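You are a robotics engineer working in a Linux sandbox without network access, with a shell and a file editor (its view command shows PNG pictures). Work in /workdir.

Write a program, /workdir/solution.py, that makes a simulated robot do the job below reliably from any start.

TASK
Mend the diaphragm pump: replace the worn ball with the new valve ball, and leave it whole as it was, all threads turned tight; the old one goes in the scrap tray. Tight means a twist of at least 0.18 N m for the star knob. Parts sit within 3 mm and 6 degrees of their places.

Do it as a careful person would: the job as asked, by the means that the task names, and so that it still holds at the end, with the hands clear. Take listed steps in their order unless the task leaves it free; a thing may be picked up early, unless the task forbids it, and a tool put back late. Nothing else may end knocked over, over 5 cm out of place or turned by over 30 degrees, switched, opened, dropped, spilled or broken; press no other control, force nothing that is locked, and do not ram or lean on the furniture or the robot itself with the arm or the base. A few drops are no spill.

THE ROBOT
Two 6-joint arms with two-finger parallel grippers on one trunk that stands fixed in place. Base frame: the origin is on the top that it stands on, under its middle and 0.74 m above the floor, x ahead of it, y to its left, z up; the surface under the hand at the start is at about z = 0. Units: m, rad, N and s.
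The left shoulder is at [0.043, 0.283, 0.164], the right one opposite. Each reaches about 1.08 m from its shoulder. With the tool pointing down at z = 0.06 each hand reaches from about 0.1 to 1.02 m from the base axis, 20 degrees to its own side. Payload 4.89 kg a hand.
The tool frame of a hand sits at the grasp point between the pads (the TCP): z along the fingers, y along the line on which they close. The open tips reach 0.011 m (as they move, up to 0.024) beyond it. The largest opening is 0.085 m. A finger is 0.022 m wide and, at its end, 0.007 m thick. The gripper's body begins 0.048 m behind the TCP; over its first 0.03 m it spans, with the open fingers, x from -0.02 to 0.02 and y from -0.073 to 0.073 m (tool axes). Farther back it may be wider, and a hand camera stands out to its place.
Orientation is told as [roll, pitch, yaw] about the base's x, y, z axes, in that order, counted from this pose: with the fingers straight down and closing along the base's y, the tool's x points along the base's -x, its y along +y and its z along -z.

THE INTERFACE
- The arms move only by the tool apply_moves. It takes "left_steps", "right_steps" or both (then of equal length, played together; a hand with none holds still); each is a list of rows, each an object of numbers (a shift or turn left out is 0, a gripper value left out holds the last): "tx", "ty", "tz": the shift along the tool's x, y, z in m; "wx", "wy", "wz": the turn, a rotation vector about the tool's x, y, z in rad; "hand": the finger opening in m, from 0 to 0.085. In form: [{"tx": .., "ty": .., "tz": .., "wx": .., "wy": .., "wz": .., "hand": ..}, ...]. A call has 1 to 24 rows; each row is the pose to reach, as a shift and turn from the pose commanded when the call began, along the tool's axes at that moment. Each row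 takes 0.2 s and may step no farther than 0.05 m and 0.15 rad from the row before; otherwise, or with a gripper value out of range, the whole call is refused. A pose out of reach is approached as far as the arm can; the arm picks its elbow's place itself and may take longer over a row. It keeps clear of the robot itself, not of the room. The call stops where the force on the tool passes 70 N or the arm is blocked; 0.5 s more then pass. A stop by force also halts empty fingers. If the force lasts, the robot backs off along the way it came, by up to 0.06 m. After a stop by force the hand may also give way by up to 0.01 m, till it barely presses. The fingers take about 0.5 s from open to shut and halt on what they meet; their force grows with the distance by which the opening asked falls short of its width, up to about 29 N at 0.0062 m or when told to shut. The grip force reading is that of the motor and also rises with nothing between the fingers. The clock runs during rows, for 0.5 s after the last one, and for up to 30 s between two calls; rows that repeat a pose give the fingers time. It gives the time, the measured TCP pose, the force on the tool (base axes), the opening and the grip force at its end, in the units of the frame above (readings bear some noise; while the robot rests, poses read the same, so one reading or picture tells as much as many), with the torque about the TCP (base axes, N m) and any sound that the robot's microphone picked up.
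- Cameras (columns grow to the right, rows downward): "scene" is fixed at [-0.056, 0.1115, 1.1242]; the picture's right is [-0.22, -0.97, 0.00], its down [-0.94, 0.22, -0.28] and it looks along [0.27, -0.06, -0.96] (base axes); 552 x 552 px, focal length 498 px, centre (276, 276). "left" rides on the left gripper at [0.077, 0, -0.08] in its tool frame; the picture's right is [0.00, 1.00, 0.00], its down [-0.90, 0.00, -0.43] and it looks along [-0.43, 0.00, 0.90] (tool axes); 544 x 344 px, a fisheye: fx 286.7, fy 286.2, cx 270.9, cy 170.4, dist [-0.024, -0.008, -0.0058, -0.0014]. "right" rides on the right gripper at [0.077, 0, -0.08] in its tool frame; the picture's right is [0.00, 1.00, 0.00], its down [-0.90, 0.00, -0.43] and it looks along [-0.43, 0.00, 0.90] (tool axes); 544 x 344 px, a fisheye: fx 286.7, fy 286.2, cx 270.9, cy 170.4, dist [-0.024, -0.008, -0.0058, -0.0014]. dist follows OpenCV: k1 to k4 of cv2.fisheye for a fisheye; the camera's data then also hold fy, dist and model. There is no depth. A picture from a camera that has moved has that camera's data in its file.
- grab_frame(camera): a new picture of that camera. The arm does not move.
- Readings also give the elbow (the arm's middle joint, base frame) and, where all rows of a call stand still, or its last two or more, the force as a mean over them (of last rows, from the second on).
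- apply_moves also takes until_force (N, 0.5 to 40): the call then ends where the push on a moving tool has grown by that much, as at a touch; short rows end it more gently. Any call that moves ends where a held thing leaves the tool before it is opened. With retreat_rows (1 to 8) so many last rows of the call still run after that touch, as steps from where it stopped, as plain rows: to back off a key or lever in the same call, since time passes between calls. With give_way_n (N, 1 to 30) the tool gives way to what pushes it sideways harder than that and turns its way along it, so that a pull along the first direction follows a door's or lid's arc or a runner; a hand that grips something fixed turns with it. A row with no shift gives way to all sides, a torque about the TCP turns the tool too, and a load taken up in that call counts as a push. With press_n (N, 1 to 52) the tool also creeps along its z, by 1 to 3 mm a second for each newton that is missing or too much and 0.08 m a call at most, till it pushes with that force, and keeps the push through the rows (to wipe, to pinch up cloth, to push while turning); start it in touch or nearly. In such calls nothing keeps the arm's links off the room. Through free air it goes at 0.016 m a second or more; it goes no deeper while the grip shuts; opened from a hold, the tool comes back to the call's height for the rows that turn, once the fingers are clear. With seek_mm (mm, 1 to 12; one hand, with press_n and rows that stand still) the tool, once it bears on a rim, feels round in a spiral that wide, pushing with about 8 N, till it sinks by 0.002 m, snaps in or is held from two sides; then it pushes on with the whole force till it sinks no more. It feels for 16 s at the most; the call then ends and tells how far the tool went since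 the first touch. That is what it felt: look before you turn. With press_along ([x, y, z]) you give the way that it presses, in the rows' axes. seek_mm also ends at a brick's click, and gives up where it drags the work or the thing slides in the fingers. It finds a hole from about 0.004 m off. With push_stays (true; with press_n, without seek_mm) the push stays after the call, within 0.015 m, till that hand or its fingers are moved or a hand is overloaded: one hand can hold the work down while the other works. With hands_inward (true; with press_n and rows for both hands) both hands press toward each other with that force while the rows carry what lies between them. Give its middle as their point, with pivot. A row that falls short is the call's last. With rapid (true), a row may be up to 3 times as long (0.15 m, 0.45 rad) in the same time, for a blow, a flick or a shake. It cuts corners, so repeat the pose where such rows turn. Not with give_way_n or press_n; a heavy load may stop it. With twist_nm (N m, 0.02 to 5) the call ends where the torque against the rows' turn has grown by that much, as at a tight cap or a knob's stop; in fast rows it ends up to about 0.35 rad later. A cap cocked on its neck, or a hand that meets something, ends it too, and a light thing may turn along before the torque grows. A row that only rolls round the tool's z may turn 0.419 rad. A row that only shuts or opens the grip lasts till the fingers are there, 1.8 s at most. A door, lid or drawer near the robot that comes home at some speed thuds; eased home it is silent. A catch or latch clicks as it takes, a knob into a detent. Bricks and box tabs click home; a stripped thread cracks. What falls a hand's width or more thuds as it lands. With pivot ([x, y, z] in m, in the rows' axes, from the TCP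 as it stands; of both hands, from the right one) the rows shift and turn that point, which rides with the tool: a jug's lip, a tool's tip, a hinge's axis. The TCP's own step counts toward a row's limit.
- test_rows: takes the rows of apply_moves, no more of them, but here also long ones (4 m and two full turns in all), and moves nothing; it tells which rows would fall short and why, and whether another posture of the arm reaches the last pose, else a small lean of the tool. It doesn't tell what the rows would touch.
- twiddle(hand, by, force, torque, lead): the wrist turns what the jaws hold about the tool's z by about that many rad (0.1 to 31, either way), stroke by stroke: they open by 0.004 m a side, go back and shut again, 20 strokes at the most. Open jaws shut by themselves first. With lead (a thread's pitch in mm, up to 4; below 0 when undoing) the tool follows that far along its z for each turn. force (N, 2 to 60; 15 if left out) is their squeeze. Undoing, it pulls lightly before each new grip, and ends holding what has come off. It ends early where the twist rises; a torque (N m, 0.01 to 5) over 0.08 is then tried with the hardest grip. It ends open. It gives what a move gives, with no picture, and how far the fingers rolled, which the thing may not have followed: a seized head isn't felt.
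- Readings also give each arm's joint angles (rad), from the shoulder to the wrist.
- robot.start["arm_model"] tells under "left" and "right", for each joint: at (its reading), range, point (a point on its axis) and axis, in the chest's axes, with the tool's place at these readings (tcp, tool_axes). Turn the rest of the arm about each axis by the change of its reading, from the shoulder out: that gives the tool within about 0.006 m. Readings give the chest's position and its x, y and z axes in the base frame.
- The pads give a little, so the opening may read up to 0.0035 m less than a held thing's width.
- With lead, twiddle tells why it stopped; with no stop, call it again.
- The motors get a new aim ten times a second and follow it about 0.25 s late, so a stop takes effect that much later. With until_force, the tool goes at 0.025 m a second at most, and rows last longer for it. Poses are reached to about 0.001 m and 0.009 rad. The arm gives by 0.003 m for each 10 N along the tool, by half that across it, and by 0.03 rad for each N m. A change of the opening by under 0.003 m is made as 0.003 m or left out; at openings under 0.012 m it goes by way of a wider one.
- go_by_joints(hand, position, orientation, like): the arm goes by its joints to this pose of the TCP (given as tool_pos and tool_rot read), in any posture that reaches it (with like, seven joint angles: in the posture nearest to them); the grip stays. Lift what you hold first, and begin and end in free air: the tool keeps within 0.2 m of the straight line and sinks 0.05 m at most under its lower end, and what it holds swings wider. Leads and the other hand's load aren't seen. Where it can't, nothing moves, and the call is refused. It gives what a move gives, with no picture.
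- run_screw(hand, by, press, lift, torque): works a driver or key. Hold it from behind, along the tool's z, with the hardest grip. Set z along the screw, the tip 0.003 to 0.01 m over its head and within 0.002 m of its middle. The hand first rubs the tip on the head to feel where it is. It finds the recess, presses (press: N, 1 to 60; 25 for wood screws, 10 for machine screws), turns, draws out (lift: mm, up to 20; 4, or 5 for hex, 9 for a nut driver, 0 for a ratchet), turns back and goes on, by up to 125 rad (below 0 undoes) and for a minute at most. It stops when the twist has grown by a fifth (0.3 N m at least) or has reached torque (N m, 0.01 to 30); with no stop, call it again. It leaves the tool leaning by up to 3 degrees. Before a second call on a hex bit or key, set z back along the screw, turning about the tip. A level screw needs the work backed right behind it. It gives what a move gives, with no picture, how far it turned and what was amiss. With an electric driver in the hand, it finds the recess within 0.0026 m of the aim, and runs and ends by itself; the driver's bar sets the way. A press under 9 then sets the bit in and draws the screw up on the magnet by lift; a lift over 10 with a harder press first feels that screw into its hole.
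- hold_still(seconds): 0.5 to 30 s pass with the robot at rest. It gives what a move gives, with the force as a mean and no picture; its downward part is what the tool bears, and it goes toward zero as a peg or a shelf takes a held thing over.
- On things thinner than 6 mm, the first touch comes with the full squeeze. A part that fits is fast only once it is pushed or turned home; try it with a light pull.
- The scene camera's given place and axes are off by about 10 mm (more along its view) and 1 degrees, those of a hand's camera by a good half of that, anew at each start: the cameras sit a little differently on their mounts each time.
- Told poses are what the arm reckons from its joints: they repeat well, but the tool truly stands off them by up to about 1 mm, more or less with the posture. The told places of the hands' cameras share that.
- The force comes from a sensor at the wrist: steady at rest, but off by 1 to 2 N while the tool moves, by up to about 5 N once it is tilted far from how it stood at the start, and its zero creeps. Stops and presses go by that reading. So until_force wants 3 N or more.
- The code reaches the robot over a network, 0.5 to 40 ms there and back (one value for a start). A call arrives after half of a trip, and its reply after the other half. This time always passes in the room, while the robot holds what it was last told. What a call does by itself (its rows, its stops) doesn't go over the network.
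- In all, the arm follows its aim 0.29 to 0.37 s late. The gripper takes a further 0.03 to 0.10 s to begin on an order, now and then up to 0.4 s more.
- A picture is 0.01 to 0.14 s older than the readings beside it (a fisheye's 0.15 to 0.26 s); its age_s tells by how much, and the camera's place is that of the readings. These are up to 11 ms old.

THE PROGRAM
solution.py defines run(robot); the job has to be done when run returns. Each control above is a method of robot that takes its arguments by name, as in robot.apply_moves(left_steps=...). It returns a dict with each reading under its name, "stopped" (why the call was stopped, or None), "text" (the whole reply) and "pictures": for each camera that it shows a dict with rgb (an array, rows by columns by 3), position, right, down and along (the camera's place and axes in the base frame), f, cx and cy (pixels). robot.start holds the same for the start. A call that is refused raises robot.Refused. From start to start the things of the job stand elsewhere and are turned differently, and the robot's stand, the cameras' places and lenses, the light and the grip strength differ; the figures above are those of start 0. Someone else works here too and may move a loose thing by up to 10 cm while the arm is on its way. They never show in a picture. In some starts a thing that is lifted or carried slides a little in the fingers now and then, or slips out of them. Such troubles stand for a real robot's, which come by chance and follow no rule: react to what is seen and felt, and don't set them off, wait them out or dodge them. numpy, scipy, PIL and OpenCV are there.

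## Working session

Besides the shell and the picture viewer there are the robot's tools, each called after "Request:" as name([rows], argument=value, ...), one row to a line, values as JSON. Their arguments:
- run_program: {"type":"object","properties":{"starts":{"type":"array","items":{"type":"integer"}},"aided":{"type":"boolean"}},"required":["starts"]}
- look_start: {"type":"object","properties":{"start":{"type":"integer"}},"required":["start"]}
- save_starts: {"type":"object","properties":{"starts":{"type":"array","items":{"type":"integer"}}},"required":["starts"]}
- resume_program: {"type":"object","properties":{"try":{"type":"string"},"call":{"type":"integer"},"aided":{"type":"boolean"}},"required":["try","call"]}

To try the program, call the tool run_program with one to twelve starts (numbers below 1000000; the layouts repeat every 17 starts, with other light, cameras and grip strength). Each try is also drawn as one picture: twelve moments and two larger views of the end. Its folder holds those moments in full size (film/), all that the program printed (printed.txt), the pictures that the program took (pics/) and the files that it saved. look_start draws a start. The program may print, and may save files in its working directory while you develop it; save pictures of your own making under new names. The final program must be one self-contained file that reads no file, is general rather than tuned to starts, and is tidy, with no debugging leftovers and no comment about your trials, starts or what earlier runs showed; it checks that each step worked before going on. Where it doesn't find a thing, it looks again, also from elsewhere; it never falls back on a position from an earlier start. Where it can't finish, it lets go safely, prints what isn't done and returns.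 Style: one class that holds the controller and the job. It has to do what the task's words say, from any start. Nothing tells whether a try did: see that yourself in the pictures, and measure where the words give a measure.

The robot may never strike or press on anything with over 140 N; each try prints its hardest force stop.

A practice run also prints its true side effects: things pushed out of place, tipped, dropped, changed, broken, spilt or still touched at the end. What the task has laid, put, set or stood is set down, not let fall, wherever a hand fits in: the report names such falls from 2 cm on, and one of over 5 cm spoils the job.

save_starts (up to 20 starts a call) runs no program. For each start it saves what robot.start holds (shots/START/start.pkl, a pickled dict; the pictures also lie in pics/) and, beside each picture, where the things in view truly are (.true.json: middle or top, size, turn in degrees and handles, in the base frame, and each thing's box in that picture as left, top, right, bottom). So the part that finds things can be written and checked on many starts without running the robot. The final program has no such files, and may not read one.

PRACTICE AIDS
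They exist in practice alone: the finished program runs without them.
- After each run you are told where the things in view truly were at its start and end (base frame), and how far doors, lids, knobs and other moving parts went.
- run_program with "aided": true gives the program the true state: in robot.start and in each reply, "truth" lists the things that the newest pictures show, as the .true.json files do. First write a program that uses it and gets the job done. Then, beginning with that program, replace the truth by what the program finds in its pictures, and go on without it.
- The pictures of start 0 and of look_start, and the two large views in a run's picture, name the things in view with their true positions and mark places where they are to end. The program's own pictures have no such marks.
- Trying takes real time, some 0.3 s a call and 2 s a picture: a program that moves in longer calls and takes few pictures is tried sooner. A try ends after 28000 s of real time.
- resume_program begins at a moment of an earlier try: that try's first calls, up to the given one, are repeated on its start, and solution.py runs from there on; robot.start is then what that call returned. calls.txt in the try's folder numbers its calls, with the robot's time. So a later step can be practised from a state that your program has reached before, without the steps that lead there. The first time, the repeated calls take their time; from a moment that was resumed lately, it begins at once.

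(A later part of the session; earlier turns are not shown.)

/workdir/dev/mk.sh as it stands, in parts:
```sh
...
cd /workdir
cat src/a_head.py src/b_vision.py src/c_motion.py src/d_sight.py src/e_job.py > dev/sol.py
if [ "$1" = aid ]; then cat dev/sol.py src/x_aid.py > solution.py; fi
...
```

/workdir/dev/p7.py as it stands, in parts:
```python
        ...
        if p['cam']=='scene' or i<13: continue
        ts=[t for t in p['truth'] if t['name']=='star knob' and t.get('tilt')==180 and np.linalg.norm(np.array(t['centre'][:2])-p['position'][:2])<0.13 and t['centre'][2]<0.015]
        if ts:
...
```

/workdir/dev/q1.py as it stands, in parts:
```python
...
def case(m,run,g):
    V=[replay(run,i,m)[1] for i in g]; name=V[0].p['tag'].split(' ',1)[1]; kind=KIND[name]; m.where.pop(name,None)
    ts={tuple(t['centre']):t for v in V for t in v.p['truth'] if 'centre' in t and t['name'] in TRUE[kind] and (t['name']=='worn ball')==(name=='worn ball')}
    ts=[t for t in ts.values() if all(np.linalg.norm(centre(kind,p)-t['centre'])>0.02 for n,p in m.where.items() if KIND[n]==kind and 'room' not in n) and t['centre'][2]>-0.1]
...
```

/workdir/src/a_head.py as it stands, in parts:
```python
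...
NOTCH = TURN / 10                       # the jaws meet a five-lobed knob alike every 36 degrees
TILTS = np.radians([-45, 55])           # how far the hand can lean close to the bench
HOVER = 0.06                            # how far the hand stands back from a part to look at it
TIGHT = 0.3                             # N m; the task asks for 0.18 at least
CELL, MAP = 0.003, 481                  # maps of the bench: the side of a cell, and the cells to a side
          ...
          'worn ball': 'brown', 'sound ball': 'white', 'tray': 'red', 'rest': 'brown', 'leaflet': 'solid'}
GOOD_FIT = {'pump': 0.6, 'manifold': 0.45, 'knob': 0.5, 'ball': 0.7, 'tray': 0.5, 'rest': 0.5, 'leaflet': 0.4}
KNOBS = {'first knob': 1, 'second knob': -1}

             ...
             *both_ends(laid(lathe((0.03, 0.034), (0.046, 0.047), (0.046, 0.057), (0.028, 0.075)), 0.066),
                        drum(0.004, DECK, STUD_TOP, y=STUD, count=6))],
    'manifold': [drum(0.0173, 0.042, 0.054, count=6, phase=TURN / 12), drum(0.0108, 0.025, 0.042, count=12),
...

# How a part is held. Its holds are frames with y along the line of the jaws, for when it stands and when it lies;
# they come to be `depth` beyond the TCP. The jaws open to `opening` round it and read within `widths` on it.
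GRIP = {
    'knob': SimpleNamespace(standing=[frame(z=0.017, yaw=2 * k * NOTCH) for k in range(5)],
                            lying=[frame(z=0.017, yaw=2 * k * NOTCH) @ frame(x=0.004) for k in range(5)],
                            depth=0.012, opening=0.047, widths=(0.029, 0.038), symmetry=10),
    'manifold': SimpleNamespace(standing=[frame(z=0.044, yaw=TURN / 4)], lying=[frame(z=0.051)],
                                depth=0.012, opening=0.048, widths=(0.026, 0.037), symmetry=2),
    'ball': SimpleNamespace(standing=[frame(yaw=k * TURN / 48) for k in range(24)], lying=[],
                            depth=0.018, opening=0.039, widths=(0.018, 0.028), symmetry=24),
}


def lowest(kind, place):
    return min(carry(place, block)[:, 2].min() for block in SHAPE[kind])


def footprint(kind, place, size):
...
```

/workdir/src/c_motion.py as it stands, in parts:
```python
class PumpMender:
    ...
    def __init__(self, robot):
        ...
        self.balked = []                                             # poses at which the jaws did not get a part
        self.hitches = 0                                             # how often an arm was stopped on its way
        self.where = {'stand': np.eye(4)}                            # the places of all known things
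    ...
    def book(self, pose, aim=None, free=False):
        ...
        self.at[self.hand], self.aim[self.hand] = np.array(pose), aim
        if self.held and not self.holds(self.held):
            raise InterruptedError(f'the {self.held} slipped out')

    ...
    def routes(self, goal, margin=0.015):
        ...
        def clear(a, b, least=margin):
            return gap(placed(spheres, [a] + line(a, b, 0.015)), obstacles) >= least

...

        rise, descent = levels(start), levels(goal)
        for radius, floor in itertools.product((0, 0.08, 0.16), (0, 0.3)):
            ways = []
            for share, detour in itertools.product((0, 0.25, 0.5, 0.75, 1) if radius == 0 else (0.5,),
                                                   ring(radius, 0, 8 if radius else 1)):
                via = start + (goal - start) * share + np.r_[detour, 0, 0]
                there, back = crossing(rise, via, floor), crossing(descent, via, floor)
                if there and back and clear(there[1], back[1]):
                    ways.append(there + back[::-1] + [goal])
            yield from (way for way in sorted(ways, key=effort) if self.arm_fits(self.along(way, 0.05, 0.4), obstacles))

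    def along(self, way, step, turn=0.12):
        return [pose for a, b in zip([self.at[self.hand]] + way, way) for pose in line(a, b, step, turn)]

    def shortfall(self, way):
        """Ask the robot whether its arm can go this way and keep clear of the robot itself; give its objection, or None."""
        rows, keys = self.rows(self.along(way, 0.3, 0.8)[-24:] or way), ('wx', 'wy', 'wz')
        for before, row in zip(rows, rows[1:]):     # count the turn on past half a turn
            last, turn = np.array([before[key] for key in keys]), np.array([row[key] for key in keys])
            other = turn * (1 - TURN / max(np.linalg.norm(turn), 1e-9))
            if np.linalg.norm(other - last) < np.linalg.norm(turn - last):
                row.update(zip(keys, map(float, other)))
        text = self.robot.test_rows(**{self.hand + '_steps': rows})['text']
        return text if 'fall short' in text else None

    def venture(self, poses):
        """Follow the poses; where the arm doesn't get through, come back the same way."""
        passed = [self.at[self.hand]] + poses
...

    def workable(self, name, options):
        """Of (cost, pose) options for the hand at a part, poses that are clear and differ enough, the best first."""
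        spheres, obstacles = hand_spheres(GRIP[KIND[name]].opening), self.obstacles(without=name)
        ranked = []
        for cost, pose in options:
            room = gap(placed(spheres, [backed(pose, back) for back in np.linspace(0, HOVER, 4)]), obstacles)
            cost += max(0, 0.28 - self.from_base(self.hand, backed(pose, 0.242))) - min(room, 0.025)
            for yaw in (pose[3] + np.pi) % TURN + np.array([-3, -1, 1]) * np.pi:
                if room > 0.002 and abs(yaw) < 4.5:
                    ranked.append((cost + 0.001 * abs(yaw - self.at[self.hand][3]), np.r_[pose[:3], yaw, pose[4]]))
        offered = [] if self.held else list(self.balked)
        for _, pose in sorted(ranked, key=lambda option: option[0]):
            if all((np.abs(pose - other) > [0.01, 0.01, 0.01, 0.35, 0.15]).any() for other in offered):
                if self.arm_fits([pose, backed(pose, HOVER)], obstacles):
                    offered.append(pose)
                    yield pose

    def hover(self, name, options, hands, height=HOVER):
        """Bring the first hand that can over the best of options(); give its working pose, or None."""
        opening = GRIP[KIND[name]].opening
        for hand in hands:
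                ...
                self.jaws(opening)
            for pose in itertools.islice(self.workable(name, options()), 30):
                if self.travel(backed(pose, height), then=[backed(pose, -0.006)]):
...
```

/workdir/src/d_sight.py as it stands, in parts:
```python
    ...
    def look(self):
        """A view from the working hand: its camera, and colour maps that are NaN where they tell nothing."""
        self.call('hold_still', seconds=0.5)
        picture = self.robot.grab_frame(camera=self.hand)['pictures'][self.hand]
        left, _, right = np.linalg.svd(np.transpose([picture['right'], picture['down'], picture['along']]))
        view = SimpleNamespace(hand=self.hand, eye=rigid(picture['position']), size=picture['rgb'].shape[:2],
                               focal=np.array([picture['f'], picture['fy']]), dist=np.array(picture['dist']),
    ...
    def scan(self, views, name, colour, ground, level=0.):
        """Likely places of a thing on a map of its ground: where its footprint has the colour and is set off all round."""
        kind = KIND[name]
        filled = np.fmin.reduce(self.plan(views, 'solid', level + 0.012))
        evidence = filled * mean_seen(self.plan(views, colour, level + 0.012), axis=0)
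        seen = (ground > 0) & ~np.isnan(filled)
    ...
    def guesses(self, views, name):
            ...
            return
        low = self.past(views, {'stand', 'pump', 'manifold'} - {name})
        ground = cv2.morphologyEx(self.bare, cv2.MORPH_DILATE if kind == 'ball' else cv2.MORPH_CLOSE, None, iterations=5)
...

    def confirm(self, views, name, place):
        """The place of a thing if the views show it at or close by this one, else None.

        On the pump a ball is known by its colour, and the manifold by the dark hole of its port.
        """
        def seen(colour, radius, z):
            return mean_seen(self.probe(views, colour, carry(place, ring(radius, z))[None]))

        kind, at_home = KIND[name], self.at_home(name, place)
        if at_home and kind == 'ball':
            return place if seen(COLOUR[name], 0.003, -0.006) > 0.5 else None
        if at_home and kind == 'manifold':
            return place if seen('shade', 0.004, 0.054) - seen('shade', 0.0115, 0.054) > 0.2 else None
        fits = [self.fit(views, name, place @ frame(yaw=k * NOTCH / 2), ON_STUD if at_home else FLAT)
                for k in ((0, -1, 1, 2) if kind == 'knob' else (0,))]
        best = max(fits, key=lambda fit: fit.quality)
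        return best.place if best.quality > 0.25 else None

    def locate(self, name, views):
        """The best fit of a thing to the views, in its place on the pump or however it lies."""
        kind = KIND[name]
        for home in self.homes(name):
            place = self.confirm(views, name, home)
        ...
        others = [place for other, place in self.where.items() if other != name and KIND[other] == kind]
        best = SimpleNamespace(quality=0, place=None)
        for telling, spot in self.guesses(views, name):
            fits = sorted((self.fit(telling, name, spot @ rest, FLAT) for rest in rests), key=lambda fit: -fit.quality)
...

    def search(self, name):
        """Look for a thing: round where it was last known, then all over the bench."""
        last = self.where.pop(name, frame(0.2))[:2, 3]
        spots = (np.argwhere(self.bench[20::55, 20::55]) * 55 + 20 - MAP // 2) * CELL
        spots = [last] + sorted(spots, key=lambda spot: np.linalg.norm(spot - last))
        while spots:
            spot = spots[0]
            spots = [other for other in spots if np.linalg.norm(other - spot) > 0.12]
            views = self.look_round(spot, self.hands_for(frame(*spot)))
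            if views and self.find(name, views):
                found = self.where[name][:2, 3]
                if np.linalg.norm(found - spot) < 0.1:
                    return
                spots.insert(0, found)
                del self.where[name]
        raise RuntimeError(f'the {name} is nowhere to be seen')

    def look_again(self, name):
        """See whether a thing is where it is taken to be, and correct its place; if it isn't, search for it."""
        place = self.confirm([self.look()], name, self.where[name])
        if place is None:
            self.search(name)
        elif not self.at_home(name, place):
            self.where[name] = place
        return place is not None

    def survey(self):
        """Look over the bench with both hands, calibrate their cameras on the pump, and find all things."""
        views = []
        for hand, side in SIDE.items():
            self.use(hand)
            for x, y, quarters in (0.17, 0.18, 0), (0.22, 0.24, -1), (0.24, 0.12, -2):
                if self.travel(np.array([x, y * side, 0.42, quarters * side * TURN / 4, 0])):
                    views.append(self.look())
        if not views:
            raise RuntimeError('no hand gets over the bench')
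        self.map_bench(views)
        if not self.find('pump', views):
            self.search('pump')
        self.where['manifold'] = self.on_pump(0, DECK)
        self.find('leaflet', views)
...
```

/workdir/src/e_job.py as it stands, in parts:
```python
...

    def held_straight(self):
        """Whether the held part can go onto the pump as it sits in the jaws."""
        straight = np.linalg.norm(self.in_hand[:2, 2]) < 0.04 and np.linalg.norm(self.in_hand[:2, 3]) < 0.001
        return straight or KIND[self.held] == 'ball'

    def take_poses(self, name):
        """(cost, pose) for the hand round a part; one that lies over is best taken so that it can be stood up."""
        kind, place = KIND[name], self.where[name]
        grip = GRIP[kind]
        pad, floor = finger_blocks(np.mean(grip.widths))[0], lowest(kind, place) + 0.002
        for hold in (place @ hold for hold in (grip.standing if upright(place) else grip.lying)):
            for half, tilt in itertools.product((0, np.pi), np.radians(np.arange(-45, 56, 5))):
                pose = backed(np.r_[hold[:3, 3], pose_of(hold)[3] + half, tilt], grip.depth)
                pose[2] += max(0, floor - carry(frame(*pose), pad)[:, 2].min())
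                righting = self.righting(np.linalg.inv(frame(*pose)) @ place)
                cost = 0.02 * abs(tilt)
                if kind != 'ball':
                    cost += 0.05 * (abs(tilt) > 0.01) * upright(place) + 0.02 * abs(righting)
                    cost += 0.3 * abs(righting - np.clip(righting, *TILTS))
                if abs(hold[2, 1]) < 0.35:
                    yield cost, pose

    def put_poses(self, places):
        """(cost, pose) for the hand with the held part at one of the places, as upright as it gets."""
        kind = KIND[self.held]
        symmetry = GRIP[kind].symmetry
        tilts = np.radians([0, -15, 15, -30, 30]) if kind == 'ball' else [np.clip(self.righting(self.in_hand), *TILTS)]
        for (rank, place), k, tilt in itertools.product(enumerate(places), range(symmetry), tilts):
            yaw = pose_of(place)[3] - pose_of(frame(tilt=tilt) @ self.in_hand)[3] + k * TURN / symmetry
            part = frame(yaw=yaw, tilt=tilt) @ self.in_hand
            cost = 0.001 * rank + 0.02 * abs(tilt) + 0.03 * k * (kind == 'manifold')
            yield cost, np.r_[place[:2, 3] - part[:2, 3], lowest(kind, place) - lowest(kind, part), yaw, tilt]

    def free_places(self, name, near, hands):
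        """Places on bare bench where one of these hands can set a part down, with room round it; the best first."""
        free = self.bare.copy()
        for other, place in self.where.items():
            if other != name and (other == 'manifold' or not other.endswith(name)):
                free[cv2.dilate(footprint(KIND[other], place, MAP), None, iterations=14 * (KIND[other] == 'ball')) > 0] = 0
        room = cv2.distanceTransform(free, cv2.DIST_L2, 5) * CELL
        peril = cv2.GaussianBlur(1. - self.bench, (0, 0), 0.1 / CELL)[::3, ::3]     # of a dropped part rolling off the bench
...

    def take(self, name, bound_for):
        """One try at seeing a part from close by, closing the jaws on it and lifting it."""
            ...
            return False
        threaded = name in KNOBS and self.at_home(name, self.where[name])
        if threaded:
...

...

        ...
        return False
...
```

View /workdir/v/q2.png

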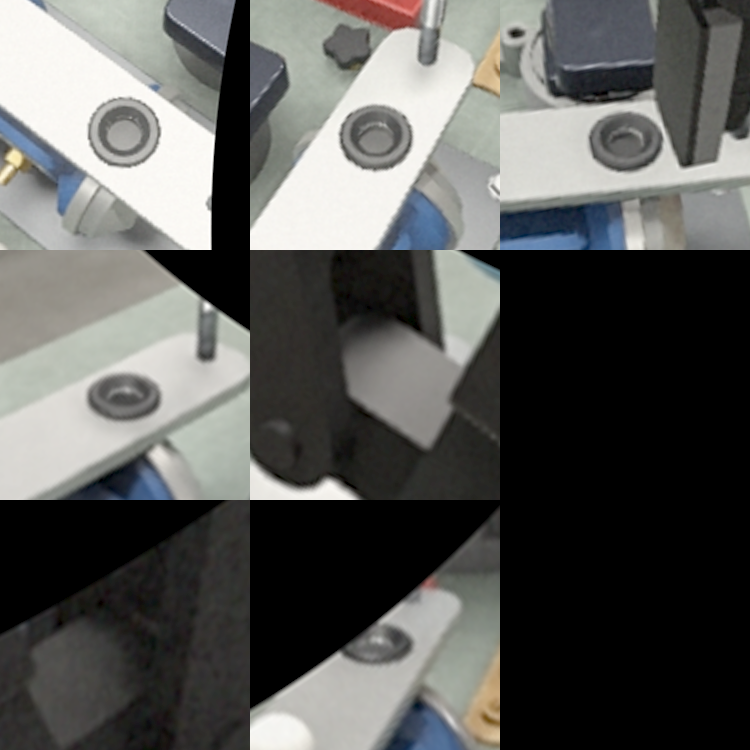

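```bash
cd /workdir/dev; cat > q6.py <<'EOF'
from q1 import *
R=[]
for run in sys.argv[1:]:
    m,_=replay(run,0)
    for i,p in enumerate(m.S):
        w=p['where']
        if p['cam']=='scene' or 'pump' not in w or 'manifold' not in w or (w['manifold'][2,3]>0.1 and p.get('held')!='manifold') or p.get('held')=='manifold': continue
        m,v=replay(run,i,m)
        for end in (-1,1):
            pl=m.on_pump(end*SEAT,SEAT_LEVEL); ts=[t for t in p['truth'] if 'centre' in t and 'ball' in t['name'] and np.linalg.norm(t['centre']-pl[:3,3])<0.008]
            def s(c,r,z): return m.probe([v],c,carry(pl,ring(r,z))[None]).ravel()
            a=s('shade',0.008,-0.005)
            if np.isnan(a).mean()>0.3: continue
            d=v.eye[:3,3]-pl[:3,3]; deck=np.nanmedian(s('shade',0.019,-0.011))
            R.append(({'valve ball':1,'worn ball':2}[ts[0]['name']] if ts else 0,np.linalg.norm(d),np.degrees(np.arccos(d[2]/np.linalg.norm(d))),
              mean_seen(s('white',0.003,-0.006)),mean_seen(s('white',0.008,-0.005)),mean_seen(a)-deck,mean_seen(s('shade',0.008,-0.005))-mean_seen(s('shade',0.0135,-0.008)),mean_seen(s('brown',0.003,-0.006)),mean_seen(s('brown',0.006,-0.004)),int(run.split('start')[1]),i))
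R=np.array(R); np.save('../v/q6.npy',R)
for k,n in enumerate(('empty','white','brown')):
    r=R[(R[:,0]==k)&(R[:,2]<50)&(R[:,1]<0.4)]; print(n,len(r)); print(np.round(np.nanpercentile(r[:,3:9],[0,3,10,50,90,97,100],axis=0).T,2))
EOF
python3 q6.py $(ls ../runs | grep -E '^01[679]') 2>&1 | grep -v Warn
```

```text
Traceback (most recent call last):
  File "/workdir/dev/q6.py", line 8, in <module>
    m,v=replay(run,i,m)
        ~~~~~~^^^^^^^^^
  File "/workdir/dev/off.py", line 75, in replay
    return m,view(m,i)
             ~~~~^^^^^
  File "/workdir/dev/off.py", line 18, in view
    v=m.look(); v.p=p; v.rgb=p['rgb']; v.i=i; m.held=None
  File "/workdir/dev/sol.py", line 632, in look
    focal=np.array([picture['f'], picture['fy']]), dist=np.array(picture['dist']),
                                  ~~~~~~~^^^^^^
KeyError: 'fy'
```

```bash
cd /workdir/dev; cat data.py | head -30; ls ../runs/019_start37/pics | head -8;  ls ../runs/019_start37/pics/*.png | wc -l; python3 - <<'EOF'
import pickle,glob
for r in sorted(glob.glob('/workdir/runs/01[679]*')):
    M=pickle.load(open(r+'/meta.pkl','rb')); P=sorted(glob.glob(r+'/pics/*.png'))
    cams=[p.split('_')[-1][:-4] for p in P]
    print(r[-11:],len(M),len(P),[m['cam'] for m in M]==cams[-len(M):],end='; ')
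EOF
```

```text
import sys,glob,json,pickle,os,cv2,numpy as np
def load(run):
    """pictures of a run as dicts (camera data + rgb + meta)"""
    if os.path.exists(run+'/shots.pkl'): return pickle.load(open(run+'/shots.pkl','rb'))
    meta=pickle.load(open(run+'/meta.pkl','rb'))
    files=sorted((f for f in glob.glob(run+'/pics/*.png') if not os.path.basename(f).startswith('000_')),key=lambda f:int(os.path.basename(f).split('_')[0]))
    out=[]
    for m,f in zip(meta,files[-len(meta):] if len(files)>len(meta) else files):
        p=json.load(open(f[:-4]+'.json')); p['rgb']=cv2.imread(f)[:,:,::-1].copy(); p.update(m); p['file']=f
        for k in ('position','right','down','along','dist'):
            if k in p: p[k]=np.array(p[k])
        out.append(p)
    return out
def mosaic(ims,cols,scale,labels=None):
    H=max(i.shape[0] for i in ims);W=max(i.shape[1] for i in ims); out=[]
    for k,i in enumerate(ims):
        c=np.zeros((H,W,3),np.uint8);c[:i.shape[0],:i.shape[1]]=i
        c=cv2.resize(c,None,fx=scale,fy=scale,interpolation=cv2.INTER_CUBIC if scale>=1 else cv2.INTER_AREA)
        if labels: cv2.putText(c,str(labels[k]),(4,14),cv2.FONT_HERSHEY_SIMPLEX,0.45,(255,255,0),1,cv2.LINE_AA)
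        out.append(c)
    while len(out)%cols: out.append(np.zeros_like(out[0]))
    return np.vstack([np.hstack(out[r:r+cols]) for r in range(0,len(out),cols)])
def save(path,im): cv2.imwrite(path,im[:,:,::-1])
if __name__=='__main__':
    S=load(sys.argv[1]); cols=int(sys.argv[3]); scale=float(sys.argv[4])
    idx=[int(a) for a in sys.argv[5:]] or range(len(S))
    save(sys.argv[2],mosaic([S[i]['rgb'] for i in idx],cols,scale,[f"{i} {S[i]['cam']} {S[i]['tag']}" for i in idx]))
000_left.json
000_left.png
000_right.json
000_right.png
000_scene.json
000_scene.png
007_left.json
007_left.png
42
/016_start0 39 42 True; /016_start3 42 45 True; /017_start1 122 125 True; 017_start11 52 55 True; 017_start12 35 38 True; 017_start13 35 38 True; 017_start15 98 101 True; /017_start2 35 38 True; /017_start4 47 50 True; /017_start5 35 38 True; /017_start6 35 38 True; /017_start7 65 68 True; /017_start8 35 38 True; /017_start9 101 104 True; 019_start34 39 42 True; 019_start35 36 39 True; 019_start36 39 42 True; 019_start37 39 42 True; 019_start39 42 45 True; 019_start40 36 39 True; 019_start42 121 124 True; 019_start44 35 39 False; 019_start45 40 43 True; 019_start47 27 30 True; 019_start48 33 36 True; 019_start50 39 42 True; 
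```

```bash
cd /workdir/dev; python3 q6.py $(ls ../runs | grep -E '^01[679]' | grep -v start44) 2>&1 | grep -v Warn
```

```text
empty 71
[[0.   0.   0.   0.   0.37 0.82 0.99]
 [0.   0.   0.   0.   0.16 0.36 0.43]
 [0.36 0.38 0.4  0.45 0.55 0.58 0.62]
 [0.05 0.07 0.09 0.14 0.18 0.2  0.24]
 [0.   0.   0.   0.   0.   0.   0.  ]
 [0.   0.   0.   0.   0.   0.   0.  ]]
white 236
[[ 0.94  0.99  1.    1.    1.    1.    1.  ]
 [ 0.81  0.93  0.97  1.    1.    1.    1.  ]
 [-0.18 -0.15 -0.11  0.02  0.09  0.12  0.16]
 [-0.46 -0.34 -0.31 -0.27 -0.21 -0.17 -0.13]
 [ 0.    0.    0.    0.    0.    0.    0.  ]
 [ 0.    0.    0.    0.    0.    0.    0.  ]]
brown 91
[[ 0.    0.    0.    0.    0.    0.    0.  ]
 [ 0.    0.    0.    0.    0.    0.    0.  ]
 [ 0.07  0.13  0.16  0.27  0.37  0.4   0.43]
 [-0.21 -0.19 -0.18 -0.12 -0.07 -0.05 -0.01]
 [ 1.    1.    1.    1.    1.    1.    1.  ]
 [ 1.    1.    1.    1.    1.    1.    1.  ]]
```

```bash
cd /workdir; python3 - <<'EOF'
p='src/d_sight.py'; s=open(p).read()
a=s.index('    def confirm('); b=s.index('    def locate(')
s=s[:a]+'''    def confirm(self, views, name, place):
        """The place of a thing if the views from above it show it at or close by this one, else None.

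        On the pump a ball is known by its colour, and the manifold by the dark hole of its port.
        """
        def seen(colour, radius, z):
            return mean_seen(self.probe(views, colour, carry(place, ring(radius, z))[None]))

        kind, at_home = KIND[name], self.at_home(name, place)
        views = [view for view in views if view.eye[2, 3] - place[2, 3] > 0.6 * apart(view.eye, place) or not at_home]
        if not views:
            return None
        if at_home and kind == 'ball':
            return place if seen(COLOUR[name], 0.008, -0.005) > 0.65 else None
        if at_home and kind == 'manifold':
            return place if seen('shade', 0.004, 0.054) - seen('shade', 0.0115, 0.054) > 0.2 else None
        fits = [self.fit(views, name, place @ frame(yaw=k * NOTCH / 2), ON_STUD if at_home else FLAT)
                for k in ((0, -1, 1, 2) if kind == 'knob' else (0,))]
        best = max(fits, key=lambda fit: fit.quality)
        return best.place if best.quality > 0.25 else None

'''+s[b:]
open(p,'w').write(s)
EOF
dev/mk.sh; cd dev; cat > q7.py <<'EOF'
"""quality of confirm() for knobs at home (present / absent) and for all hover views"""
from q1 import *
R=[];H=[]
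for run in sys.argv[1:]:
    m,_=replay(run,0); Q=[]; fit=m.fit
    def spy(*a,**k): f=fit(*a,**k); Q.append(f.quality); return f
    m.fit=spy
    for i,p in enumerate(m.S):
        w=p['where']
        if p['cam']=='scene' or i<12: continue
        hover='look_again/look' in p['tag']
        m,v=replay(run,i,m); m.held=None
        if hover:
            name=p['tag'].split(' ',1)[1]; kind=KIND[name]; Q.clear(); pl=m.confirm([v],name,w[name])
            ts=[t for t in p['truth'] if t['name'] in TRUE[kind]]
            c=centre(kind,w[name]); t=min(ts,key=lambda t:np.linalg.norm(np.array(t.get('centre',t.get('top')))-c),default=None)
            e=np.linalg.norm(np.array(t.get('centre',t.get('top')))[:2]-c[:2]) if t else 9
            if Q: H.append((kind,m.at_home(name,w[name]),round(np.degrees(np.arccos(np.clip(w[name][2,2],-1,1)))),t and t.get('tilt'),e,max(Q),run[1:].replace('_start','_')+':%d'%i))
        if 'manifold' in w and w['manifold'][2,3]>0.1 and i%2:
            for name in KNOBS:
                pl=m.on_pump(KNOBS[name]*STUD,SLEEVE_TOP); m.where={k:x for k,x in w.items() if 'knob' not in k}
                if apart(v.eye,pl)>0.35: continue
                there=any(t['name']=='star knob' and np.linalg.norm(t['centre']-pl[:3,3])<0.03 for t in p['truth'])
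                Q.clear(); m.confirm([v],name,pl)
                if Q and p.get('held') is None: R.append((there,max(Q),apart(v.eye,pl)))
pickle.dump((R,H),open('../v/q7_%s.pkl'%sys.argv[1],'wb'))
EOF
rm -f ../v/q7_*; ls ../runs | grep -E '^01[678]' | grep -v -E '018_start(17|26)' | OMP_NUM_THREADS=1 xargs -P2 -n4 python3 q7.py 2>&1 | tail -5; cat > q8.py <<'EOF'
import pickle,glob,numpy as np
np.set_printoptions(suppress=True,linewidth=200)
R=[];H=[]
for f in glob.glob('../v/q7_*.pkl'): a,b=pickle.load(open(f,'rb')); R+=a; H+=b
R=np.array(R); P=[0,3,10,50,90,97,100]
for k in (0,1): print('at home, there',k,(R[:,0]==k).sum(),np.round(np.percentile(R[R[:,0]==k,1],P),2))
G={}
for kind,home,tilt,tt,e,q,tag in H:
    ok=e<0.012 and (kind=='ball' or abs(tilt-(tt or 0))<25)
    G.setdefault((kind,bool(home),'up' if tilt<10 else 'over','right' if ok else 'near' if e<0.02 else 'absent'),[]).append((round(float(q),2),tag))
for k in sorted(G):
    g=sorted(G[k]); print(k,len(g),np.round(np.percentile([q for q,_ in g],P),2),g[:2] if k[3]=='right' else g[-2:])
EOF
python3 q8.py
```

```text
at home, there 0 334 [-1.15 -1.01 -0.77 -0.1   0.07  0.29  0.44]
at home, there 1 67 [0.   0.   0.   0.62 0.89 0.94 0.99]
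('ball', False, 'up', 'right') 27 [0.4  0.44 0.78 1.   1.   1.   1.  ] [(0.4, '16_0:24'), (0.45, '17_4:36')]
('knob', False, 'over', 'near') 1 [-0.19 -0.19 -0.19 -0.19 -0.19 -0.19 -0.19] [(-0.19, '18_19:34')]
('knob', False, 'over', 'right') 67 [0.11 0.19 0.56 0.69 0.9  0.98 1.  ] [(0.11, '18_24:57'), (0.17, '18_24:77')]
('knob', False, 'up', 'absent') 1 [-1. -1. -1. -1. -1. -1. -1.] [(-1.0, '17_11:32')]
('knob', False, 'up', 'right') 73 [0.19 0.34 0.63 0.83 0.9  0.94 1.  ] [(0.19, '18_24:85'), (0.33, '18_18:34')]
('knob', True, 'up', 'right') 76 [0.51 0.51 0.56 0.81 0.96 0.98 0.98] [(0.51, '17_11:12'), (0.51, '17_13:14')]
('manifold', False, 'over', 'absent') 1 [-0.85 -0.85 -0.85 -0.85 -0.85 -0.85 -0.85] [(-0.85, '17_7:35')]
('manifold', False, 'over', 'near') 1 [-0.2 -0.2 -0.2 -0.2 -0.2 -0.2 -0.2] [(-0.2, '17_7:49')]
('manifold', False, 'over', 'right') 1 [0.56 0.56 0.56 0.56 0.56 0.56 0.56] [(0.56, '17_7:48')]
('manifold', False, 'up', 'right') 25 [0.5  0.51 0.55 0.64 0.76 0.76 0.77] [(0.5, '17_12:29'), (0.52, '17_1:60')]
('tray', False, 'up', 'right') 13 [0.76 0.79 0.85 0.95 0.99 0.99 0.99] [(0.76, '17_2:22'), (0.84, '17_7:28')]
```

```bash
cd /workdir; python3 - <<'EOF'
def edit(p, *pairs):
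    s=open(p).read()
    for a,b in pairs:
        if isinstance(a,tuple):
            i=s.index(a[0]); j=s.index(a[1],i) if a[1] else len(s); s=s[:i]+b+s[j:]
        else:
            assert s.count(a)==1,(p,a,s.count(a)); s=s.replace(a,b)
    open(p,'w').write(s)
import inspect; open('dev/ed.py','w').write('''def edit(p, *pairs):
    s=open('/workdir/'+p).read()
    for a,b in pairs:
        if isinstance(a,tuple):
            i=s.index(a[0]); j=s.index(a[1],i) if a[1] else len(s); s=s[:i]+b+s[j:]
        else:
            assert s.count(a)==1,(p,a,s.count(a)); s=s.replace(a,b)
    open('/workdir/'+p,'w').write(s)
''')
edit('src/a_head.py',
("TIGHT = 0.3 ","PATIENCE = 4000                         # s; the job is given up after this time\nTIGHT = 0.3 "),
("'manifold': 0.45, 'knob': 0.5, 'ball': 0.7, 'tray': 0.5, 'rest': 0.5, 'leaflet': 0.4}\n",
 "'manifold': 0.45, 'knob': 0.7, 'ball': 0.7, 'tray': 0.5, 'rest': 0.5, 'leaflet': 0.4}\nFAIR_FIT = 0.4\n"),
("""                        drum(0.004, DECK, STUD_TOP, y=STUD, count=6))],""",
 """                        drum(0.004, DECK, STUD_TOP, y=STUD, count=6),
                        *[drum(0.009, PLATE, 0.016, x=x, y=0.11, count=6) for x in (-0.05, 0.05)])],"""),
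(("# How a part is held.","def lowest("),'''# How a part is held. Its holds are frames with y along the line of the jaws, for when it stands and when it lies;
# they come to be `depth` beyond the TCP. Where those are out of reach, the jaws close on its `middle` at one of the
# `rough` yaws. They open to `opening` round the part, and read within `widths` on it when it sits straight.
GRIP = {
    'knob': SimpleNamespace(standing=[frame(z=0.017, yaw=2 * k * NOTCH) for k in range(5)],
                            lying=[frame(z=0.017, yaw=2 * k * NOTCH) @ frame(x=0.004) for k in range(5)],
                            middle=0.014, rough=range(0, 180, 15),
                            depth=0.012, opening=0.047, widths=(0.029, 0.038), symmetry=10),
    'manifold': SimpleNamespace(standing=[frame(z=0.044, yaw=TURN / 4)], lying=[frame(z=0.051)],
                                middle=0.033, rough=[90],
                                depth=0.012, opening=0.056, widths=(0.026, 0.037), symmetry=2),
    'ball': SimpleNamespace(standing=[frame(yaw=k * TURN / 48) for k in range(24)],
                            depth=0.018, opening=0.039, widths=(0.018, 0.028), symmetry=24),
}


'''))
edit('src/c_motion.py' if 0 else 'src/b_vision.py')
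edit('src/c_motion.py' , ) 
EOF
grep -n "class PumpMender" src/*.py; cd dev; python3 - <<'EOF'
from q1 import *
m,_=prepare('018_start31'); g=[g for g in groups(m) if g[0]==26][0]; V,*_=case(m,'018_start31',g)
ims=[]
for v in V:
  for x,y in ((0.05,0.11),(-0.05,0.11),(0.05,-0.11),(-0.05,-0.11)):
    P=m.where['pump']; ims.append(zoom(m,v,carry(P,np.array([x,y,0.012])),0.025,[carry(P,drum(0.009,PLATE,0.016,x=x,y=y,count=12))],size=130))
cv2.imwrite('../v/q2.png',np.vstack([np.hstack(ims[:6]),np.hstack(ims[6:])])[...,::-1])
EOF
```

```text
src/c_motion.py:1:class PumpMender:
```

View /workdir/v/q2.png

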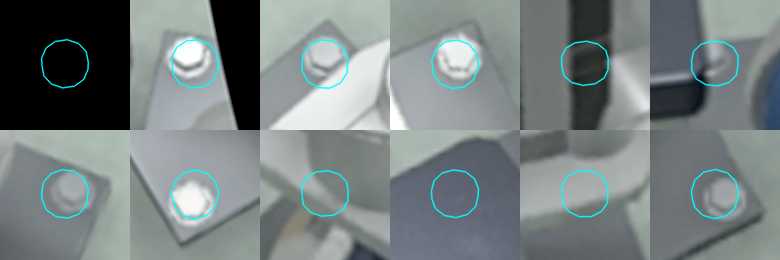

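```bash
cd /workdir/dev; python3 - <<'EOF'
from ed import edit
edit('src/a_head.py',("x=x, y=0.11, count=6) for x in (-0.05, 0.05)","x=x, y=0.112, count=6) for x in (-0.052, 0.052)"))
edit('src/c_motion.py',
("""        self.hitches = 0 ""","""        self.vouched = np.eye(4)                                     # a place that two searches have agreed on
        self.hitches = 0 """),
("""        if self.held and not self.holds(self.held):
""","""        if self.held and (self.read('gripper_width') < 0.006 or 'left the tool' in self.now['text']):
"""),
("""            return gap(placed(spheres, [a] + line(a, b, 0.015)), obstacles) >= least""",
 """            return gap(placed(spheres, [a] + self.leg(a, b, 0.015)), obstacles) >= least"""),
(("        rise, descent = levels(start)","    def shortfall("),'''        rise, descent = levels(start), levels(goal)
        bow = [start] + self.leg(start, np.r_[goal[:2], start[2], goal[3:]], 0.01)
        for radius, floor in itertools.product((0, 0.08, 0.16), (0, 0.3)):
            ways = []
            for share, detour in itertools.product((0, 0.25, 0.5, 0.75, 1) if radius == 0 else (0.5,),
                                                   ring(radius, 0, 8 if radius else 1)):
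                via = bow[round(share * (len(bow) - 1))] + np.r_[detour, 0, 0]
                there, back = crossing(rise, via, floor), crossing(descent, via, floor)
                if there and back and clear(there[1], back[1]):
                    ways.append(there + back[::-1] + [goal])
            yield from (way for way in sorted(ways, key=effort) if self.arm_fits(self.along(way, 0.05, 0.4), obstacles))

    def leg(self, start, goal, step, turn=0.12):
        """Poses from start (left out) to goal: in a bow round the arm's base if they are level, else straight."""
        if abs(goal[2] - start[2]) > 1e-6:
            return line(start, goal, step, turn)
        base, inward = complex(*self.arms[self.hand]['point'][0][:2]), -1j * SIDE[self.hand]
        rays = [(complex(*pose[:2]) - base) / inward for pose in (start, goal)]
        reach = max(map(abs, rays))
        polar = line(*[np.r_[abs(ray), reach * np.angle(ray), pose[2:]] for ray, pose in zip(rays, (start, goal))], step, turn)
        spots = [base + inward * pose[0] * np.exp(1j * pose[1] / reach) for pose in polar]
        return [np.r_[spot.real, spot.imag, pose[2:]] for spot, pose in zip(spots, polar)]

    def along(self, way, step, turn=0.12):
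        return [pose for a, b in zip([self.at[self.hand]] + way, way) for pose in self.leg(a, b, step, turn)]

'''),
("""        rows, keys = self.rows(self.along(way, 0.3, 0.8)[-24:] or way)""","""        rows, keys = self.rows(self.along(way, 0.2, 0.8)[-24:] or way)"""),
(("    def workable(","    def hover("),'''    def workable(self, name, options):
        """Of (cost, pose) options for the hand at a part, poses that are clear and differ enough, the best first."""
        spheres, obstacles = hand_spheres(GRIP[KIND[name]].opening), self.obstacles(without=name)
        options = sorted(options, key=lambda option: option[0])
        offered = [] if self.held else list(self.balked)
        for first in range(0, len(options), 400):
            ranked = []
            for cost, pose in options[first:first + 400]:
                room = gap(placed(spheres, [backed(pose, back) for back in np.linspace(0, HOVER, 4)]), obstacles)
                cost += max(0, 0.28 - self.from_base(self.hand, backed(pose, 0.242))) - min(room, 0.025)
                ranked += [(cost + 0.001 * abs(yaw - self.at[self.hand][3]), np.r_[pose[:3], yaw, pose[4]])
                           for yaw in (pose[3] + np.pi) % TURN + np.array([-3, -1, 1]) * np.pi
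                           if room > 0.002 and abs(yaw) < 4.5]
            for _, pose in sorted(ranked, key=lambda option: option[0]):
                if all((np.abs(pose - other) > [0.01, 0.01, 0.01, 0.35, 0.15]).any() for other in offered):
                    if self.arm_fits([pose, backed(pose, HOVER)], obstacles):
                        offered.append(pose)
                        yield pose

'''),
("itertools.islice(self.workable(name, options()), 30)","itertools.islice(self.workable(name, options()), 60)"),
)
edit('src/d_sight.py',
("""        self.call('hold_still', seconds=0.5)
""","""        self.call('hold_still', seconds=0.5)
        if self.now['clock'] > PATIENCE:
            raise RuntimeError('it takes too long')
"""),
("best.quality > 0.25 else None","best.quality > (FAIR_FIT if at_home else 0.25) else None"),
("""        kind = KIND[name]
        for home in self.homes(name):
""","""        kind, best = KIND[name], SimpleNamespace(quality=0, place=None)
        if not views:
            return best
        for home in self.homes(name):
"""),
("""        best = SimpleNamespace(quality=0, place=None)
        for telling""","""        for telling"""),
(("    def search(",None),'''    def search(self, name):
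        """Look for a thing round where it was last known, then all over the bench, and go over whatever looks like it.

        The longer the search takes, the poorer a likeness will do.
        """
        last = self.where.pop(name, frame(0.2))[:2, 3]
        grid = (np.argwhere(self.bench[20::66, 20::66]) * 66 + 20 - MAP // 2) * CELL
        spots = [last] + sorted(grid, key=lambda spot: np.linalg.norm(spot - last))
        visited, best = [], SimpleNamespace(quality=0)
        while spots:
            spot = spots.pop(0)
            if any(np.linalg.norm(spot - other) < 0.07 for other in visited):
                continue
            visited.append(spot)
            fit = self.locate(name, self.look_round(spot, self.hands_for(frame(*spot))))
            if fit.quality >= FAIR_FIT and all(np.linalg.norm(fit.place[:2, 3] - other) > 0.07 for other in visited):
                spots.insert(0, fit.place[:2, 3])
                continue
            best = max(best, fit, key=lambda fit: fit.quality)
            if best.quality >= max(FAIR_FIT, GOOD_FIT[KIND[name]] - 0.02 * len(visited)):
                self.where[name], self.mount = best.place, best.mount
                return
        raise RuntimeError(f'the {name} is nowhere to be seen')

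    def look_again(self, name):
        """See whether a thing is where it is taken to be, and correct its place; if it isn't, search for it."""
        taken_for = self.where[name]
        place = self.confirm([self.look()], name, taken_for)
        if place is None and apart(taken_for, self.vouched) > 0:
            self.search(name)
            if apart(taken_for, self.where[name]) < 0.005:
                self.vouched = self.where[name]
            return False
        if place is not None and not self.at_home(name, place):
            self.where[name] = place
        self.vouched = np.eye(4)
        return True

    def survey(self):
        """One try at looking over the bench, calibrating both hands' cameras on the pump, and finding all things."""
        views = []
        for hand, side in SIDE.items():
            self.use(hand)
            for x, y, quarters in (0.17, 0.18, 0), (0.22, 0.24, -1), (0.24, 0.12, -2):
                if self.travel(np.array([x, y * side, 0.42, quarters * side * TURN / 4, 0])):
                    views.append(self.look())
        if not views:
            raise RuntimeError('no hand gets over the bench')
        self.map_bench(views)
        if 'pump' not in self.where and not self.find('pump', views):
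            self.search('pump')
        self.where['manifold'] = self.on_pump(0, DECK)
        self.find('leaflet', views)
        for hand in 'right', 'left':
            views += self.look_round(self.where['pump'][:2, 3], [hand])
            fit = self.fit([view for view in views if view.hand == hand], 'pump', self.where['pump'], FLAT, (14, 10, 6, 3, 2, 2))
            if fit.quality < GOOD_FIT['pump']:
                self.pump_for = {}
                del self.where['manifold']
                self.search('pump')
                return False
            self.pump_for[hand], self.mount = fit.place, fit.mount
            self.move_pump(fit.place)
        self.map_bench(views)
        self.place_wall()
        for name in 'leaflet', 'rest':
            self.find(name, views)
        for name in [name for name in (*KNOBS, 'tray', 'new ball') if not self.find(name, views)]:
            self.search(name)
        return True
'''))
edit('src/e_job.py',
(("    def held_straight(","    def take("),'''    def held_straight(self):
        """Whether the held part can go onto the pump as it sits in the jaws."""
        straight = np.linalg.norm(self.in_hand[:2, 2]) < 0.04 and np.linalg.norm(self.in_hand[:2, 3]) < 0.001
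        return self.holds(self.held) and (straight or KIND[self.held] == 'ball')

    def take_poses(self, name):
        """(cost, pose) for the hand round a part; one that lies over is best taken so that it can be stood up."""
        kind, place = KIND[name], self.where[name]
        grip = GRIP[kind]
        pad, floor = finger_blocks(np.mean(grip.widths))[0], lowest(kind, place) + 0.002
        holds = [(0, place @ hold) for hold in (grip.standing if upright(place) else grip.lying)]
        if not upright(place):
            middle = carry(place, np.array([0, 0, grip.middle]))
            holds += [(1, frame(*middle, pose_of(place)[3] + np.radians(yaw))) for yaw in grip.rough]
        for (rough, hold), half, tilt in itertools.product(holds, (0, np.pi), TILTS):
            pose = backed(np.r_[hold[:3, 3], pose_of(hold)[3] + half, tilt], grip.depth)
            pose[2] += max(0, floor - carry(frame(*pose), pad)[:, 2].min())
            righting = self.righting(np.linalg.inv(frame(*pose)) @ place)
            cost = rough + 0.02 * abs(tilt)
            if kind != 'ball' and not rough:
                cost += 0.05 * (abs(tilt) > 0.01) * upright(place) + 0.02 * abs(righting)
                cost += 0.3 * abs(righting - np.clip(righting, TILTS[0], TILTS[-1]))
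            if abs(hold[2, 1]) < 0.35:
                yield cost, pose

    def put_poses(self, places):
        """(cost, pose) for the hand with the held part at one of the places, the better the more upright the part is."""
        kind = KIND[self.held]
        symmetry = GRIP[kind].symmetry
        tilts = [np.clip(self.righting(self.in_hand), TILTS[0], TILTS[-1])]
        if kind == 'ball':
            tilts = np.radians([0, -15, 15, -30, 30])
        elif not self.held_straight():
            tilts += list(TILTS)
        for tilt, k in itertools.product(tilts, range(symmetry)):
            part = frame(tilt=tilt) @ self.in_hand
            if kind == 'manifold' and abs(part[2, 1]) > 0.15:
                continue
            cost = 0.02 * abs(tilt) + 0.03 * k * (kind == 'manifold') + 0.3 * np.arccos(min(part[2, 2], 1)) * (kind != 'ball')
            drop, heading = lowest(kind, part), pose_of(part)[3]
            for rank, place in enumerate(places):
                yaw = pose_of(place)[3] - heading + k * TURN / symmetry
                x, y, _ = place[:3, 3] - carry(frame(yaw=yaw), part[:3, 3])
                yield cost + 0.003 * rank, np.array([x, y, place[2, 3] - BALL * (kind == 'ball') - drop, yaw, tilt])

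    def free_places(self, name, near, hands, ample=0.025):
        """Places on bare bench where one of these hands can set a part down, the best first: near, and with ample room."""
        kind, free = KIND[name], self.bare & self.bench
        for other, place in self.where.items():
            if other != name and (other == 'manifold' or not other.endswith(name)):
                free[cv2.dilate(footprint(KIND[other], place, MAP), None, iterations=14 * (KIND[other] == 'ball')) > 0] = 0
        room = cv2.distanceTransform(free, cv2.DIST_L2, 5) * CELL
        peril = cv2.GaussianBlur(1. - self.bench, (0, 0), 0.1 / CELL)[::3, ::3]     # of a dropped part rolling off the bench
        spots = (np.moveaxis(np.indices((MAP, MAP)), 0, -1)[::3, ::3] - MAP // 2) * CELL
        reached = np.any([(self.from_base(hand, spots) > 0.28) & (spots[..., 1] * SIDE[hand] > -0.06) for hand in hands], axis=0)
        found, places = [], []
        for turn in np.radians([0, -30, 30, -60, 60, 90] if kind == 'manifold' else [0]):
            yaw = pose_of(near)[3] + turn
            around = cv2.erode(room, footprint(kind, frame(yaw=yaw), 81))[::3, ::3]
            cost = np.linalg.norm(spots - near[:2, 3], axis=-1) - 3 * np.minimum(around, ample)
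            cost += 0.05 * abs(turn) if kind == 'manifold' else peril
            fits = reached & (around > 0.015)
            found += [(cost, *spot, yaw) for cost, spot in zip(cost[fits], spots[fits])]
        for _, x, y, yaw in sorted(found)[:3000]:
            place = frame(x, y, BALL * (kind == 'ball'), yaw)
            if len(places) < 25 and all(np.abs(place - other).max() > 0.025 + 0.002 * len(places) for other in places):
                places.append(place)
        return places

'''),
("""            if self.holds(name) and (not threaded or self.unscrew(name, most - least)):
""","""            gripped = self.holds(name) or not upright(self.where[name]) and self.read('gripper_width') > 0.008
            if gripped and (not threaded or self.unscrew(name, most - least)):
"""),
("""        self.slide(backed(self.at[self.hand], 0.015 if self.held and threaded else HOVER), 0.01)
""","""        self.slide(backed(self.at[self.hand], 0.018 if self.held and name != 'manifold' else HOVER), 0.01)
"""),
("""        pose = self.hover(name, lambda: self.put_poses(places), [self.hand])
""","""        height = HOVER if onto or name == 'manifold' else 0.025
        pose = self.hover(name, lambda: self.put_poses(places), [self.hand], height)
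"""),
("""        if not self.put(self.free_places(self.held, near, [self.hand])):
""","""        if not self.put(self.free_places(self.held, near, [self.hand], 0.025 if self.held_straight() else 0.08)):
"""),
("""            return self.look_again(name) or self.on_top(name)
""","""            return self.look_again(name) or self.is_home(name)
"""),
("""        self.survey()
        for place""","""        self.persist(self.survey)
        for place"""),
("not (self.held or self.on_top(name)):","not (self.held or self.is_home(name)):"),
("            if self.manifold_is_down():","            if self.is_home('manifold') and self.manifold_is_down():"),
)
edit('src/d_sight.py',("""    def confirm(""","""    def is_home(self, name):
        return self.at_home(name, self.where[name]) and upright(self.where[name])

    def confirm("""))
edit('src/e_job.py',("threaded = name in KNOBS and self.at_home(name, self.where[name])","threaded = name in KNOBS and self.is_home(name)"))
edit('src/a_head.py',("TILTS = np.radians([-45, 55])           # how far the hand can lean close to the bench","TILTS = np.radians(range(-45, 56, 5))   # how the hand can lean close to the bench"))
EOF
cd ..; grep -n "TILTS" src/*.py | cut -c1-150; grep -n "left the tool" runs/017_start*/log.txt | cut -c1-260 | head -5
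```

```text
src/a_head.py:18:TILTS = np.radians(range(-45, 56, 5))   # how the hand can lean close to the bench
src/e_job.py:22:        for (rough, hold), half, tilt in itertools.product(holds, (0, np.pi), TILTS):
src/e_job.py:29:                cost += 0.3 * abs(righting - np.clip(righting, TILTS[0], TILTS[-1]))
src/e_job.py:37:        tilts = [np.clip(self.righting(self.in_hand), TILTS[0], TILTS[-1])]
src/e_job.py:41:            tilts += list(TILTS)
runs/017_start1/log.txt:192: 326.5     apply_moves 23 {} right [0.0355, -0.1265, 0.0932, 2.513, 0.002] w 0.0 F [0.2, -0.1, 0.7] T [0.02, 0.02, 0.02] stopped in row 23 (right hand): the held thing left the tool; the commanded pose is now the measured one ['hear
runs/017_start1/log.txt:193: 326.5 STOP stopped in row 23 (right hand): the held thing left the tool; the commanded pose is now the measured one [0.036, -0.126, 0.093, 2.513, 0.002]
runs/017_start11/log.txt:447: 925.7     apply_moves 21 {} left [0.254, 0.0209, 0.1637, -0.712, -0.0] w 0.0 F [-0.6, -0.4, 0.3] T [0.06, -0.08, -0.01] stopped in row 7 (left hand): the held thing left the tool; the commanded pose is now the measured one 
runs/017_start11/log.txt:448: 925.7 STOP stopped in row 7 (left hand): the held thing left the tool; the commanded pose is now the measured one [0.254, 0.021, 0.164, -0.712, -0.0]
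runs/017_start15/log.txt:202: 327.6     apply_moves 20 {} right [0.0676, -0.1457, 0.2013, 2.983, 0.005] w 0.0 F [0.6, -0.3, 0.3] T [0.03, 0.07, 0.01] stopped in row 8 (right hand): the held thing left the tool; the commanded pose is now the measured one ['hear
```

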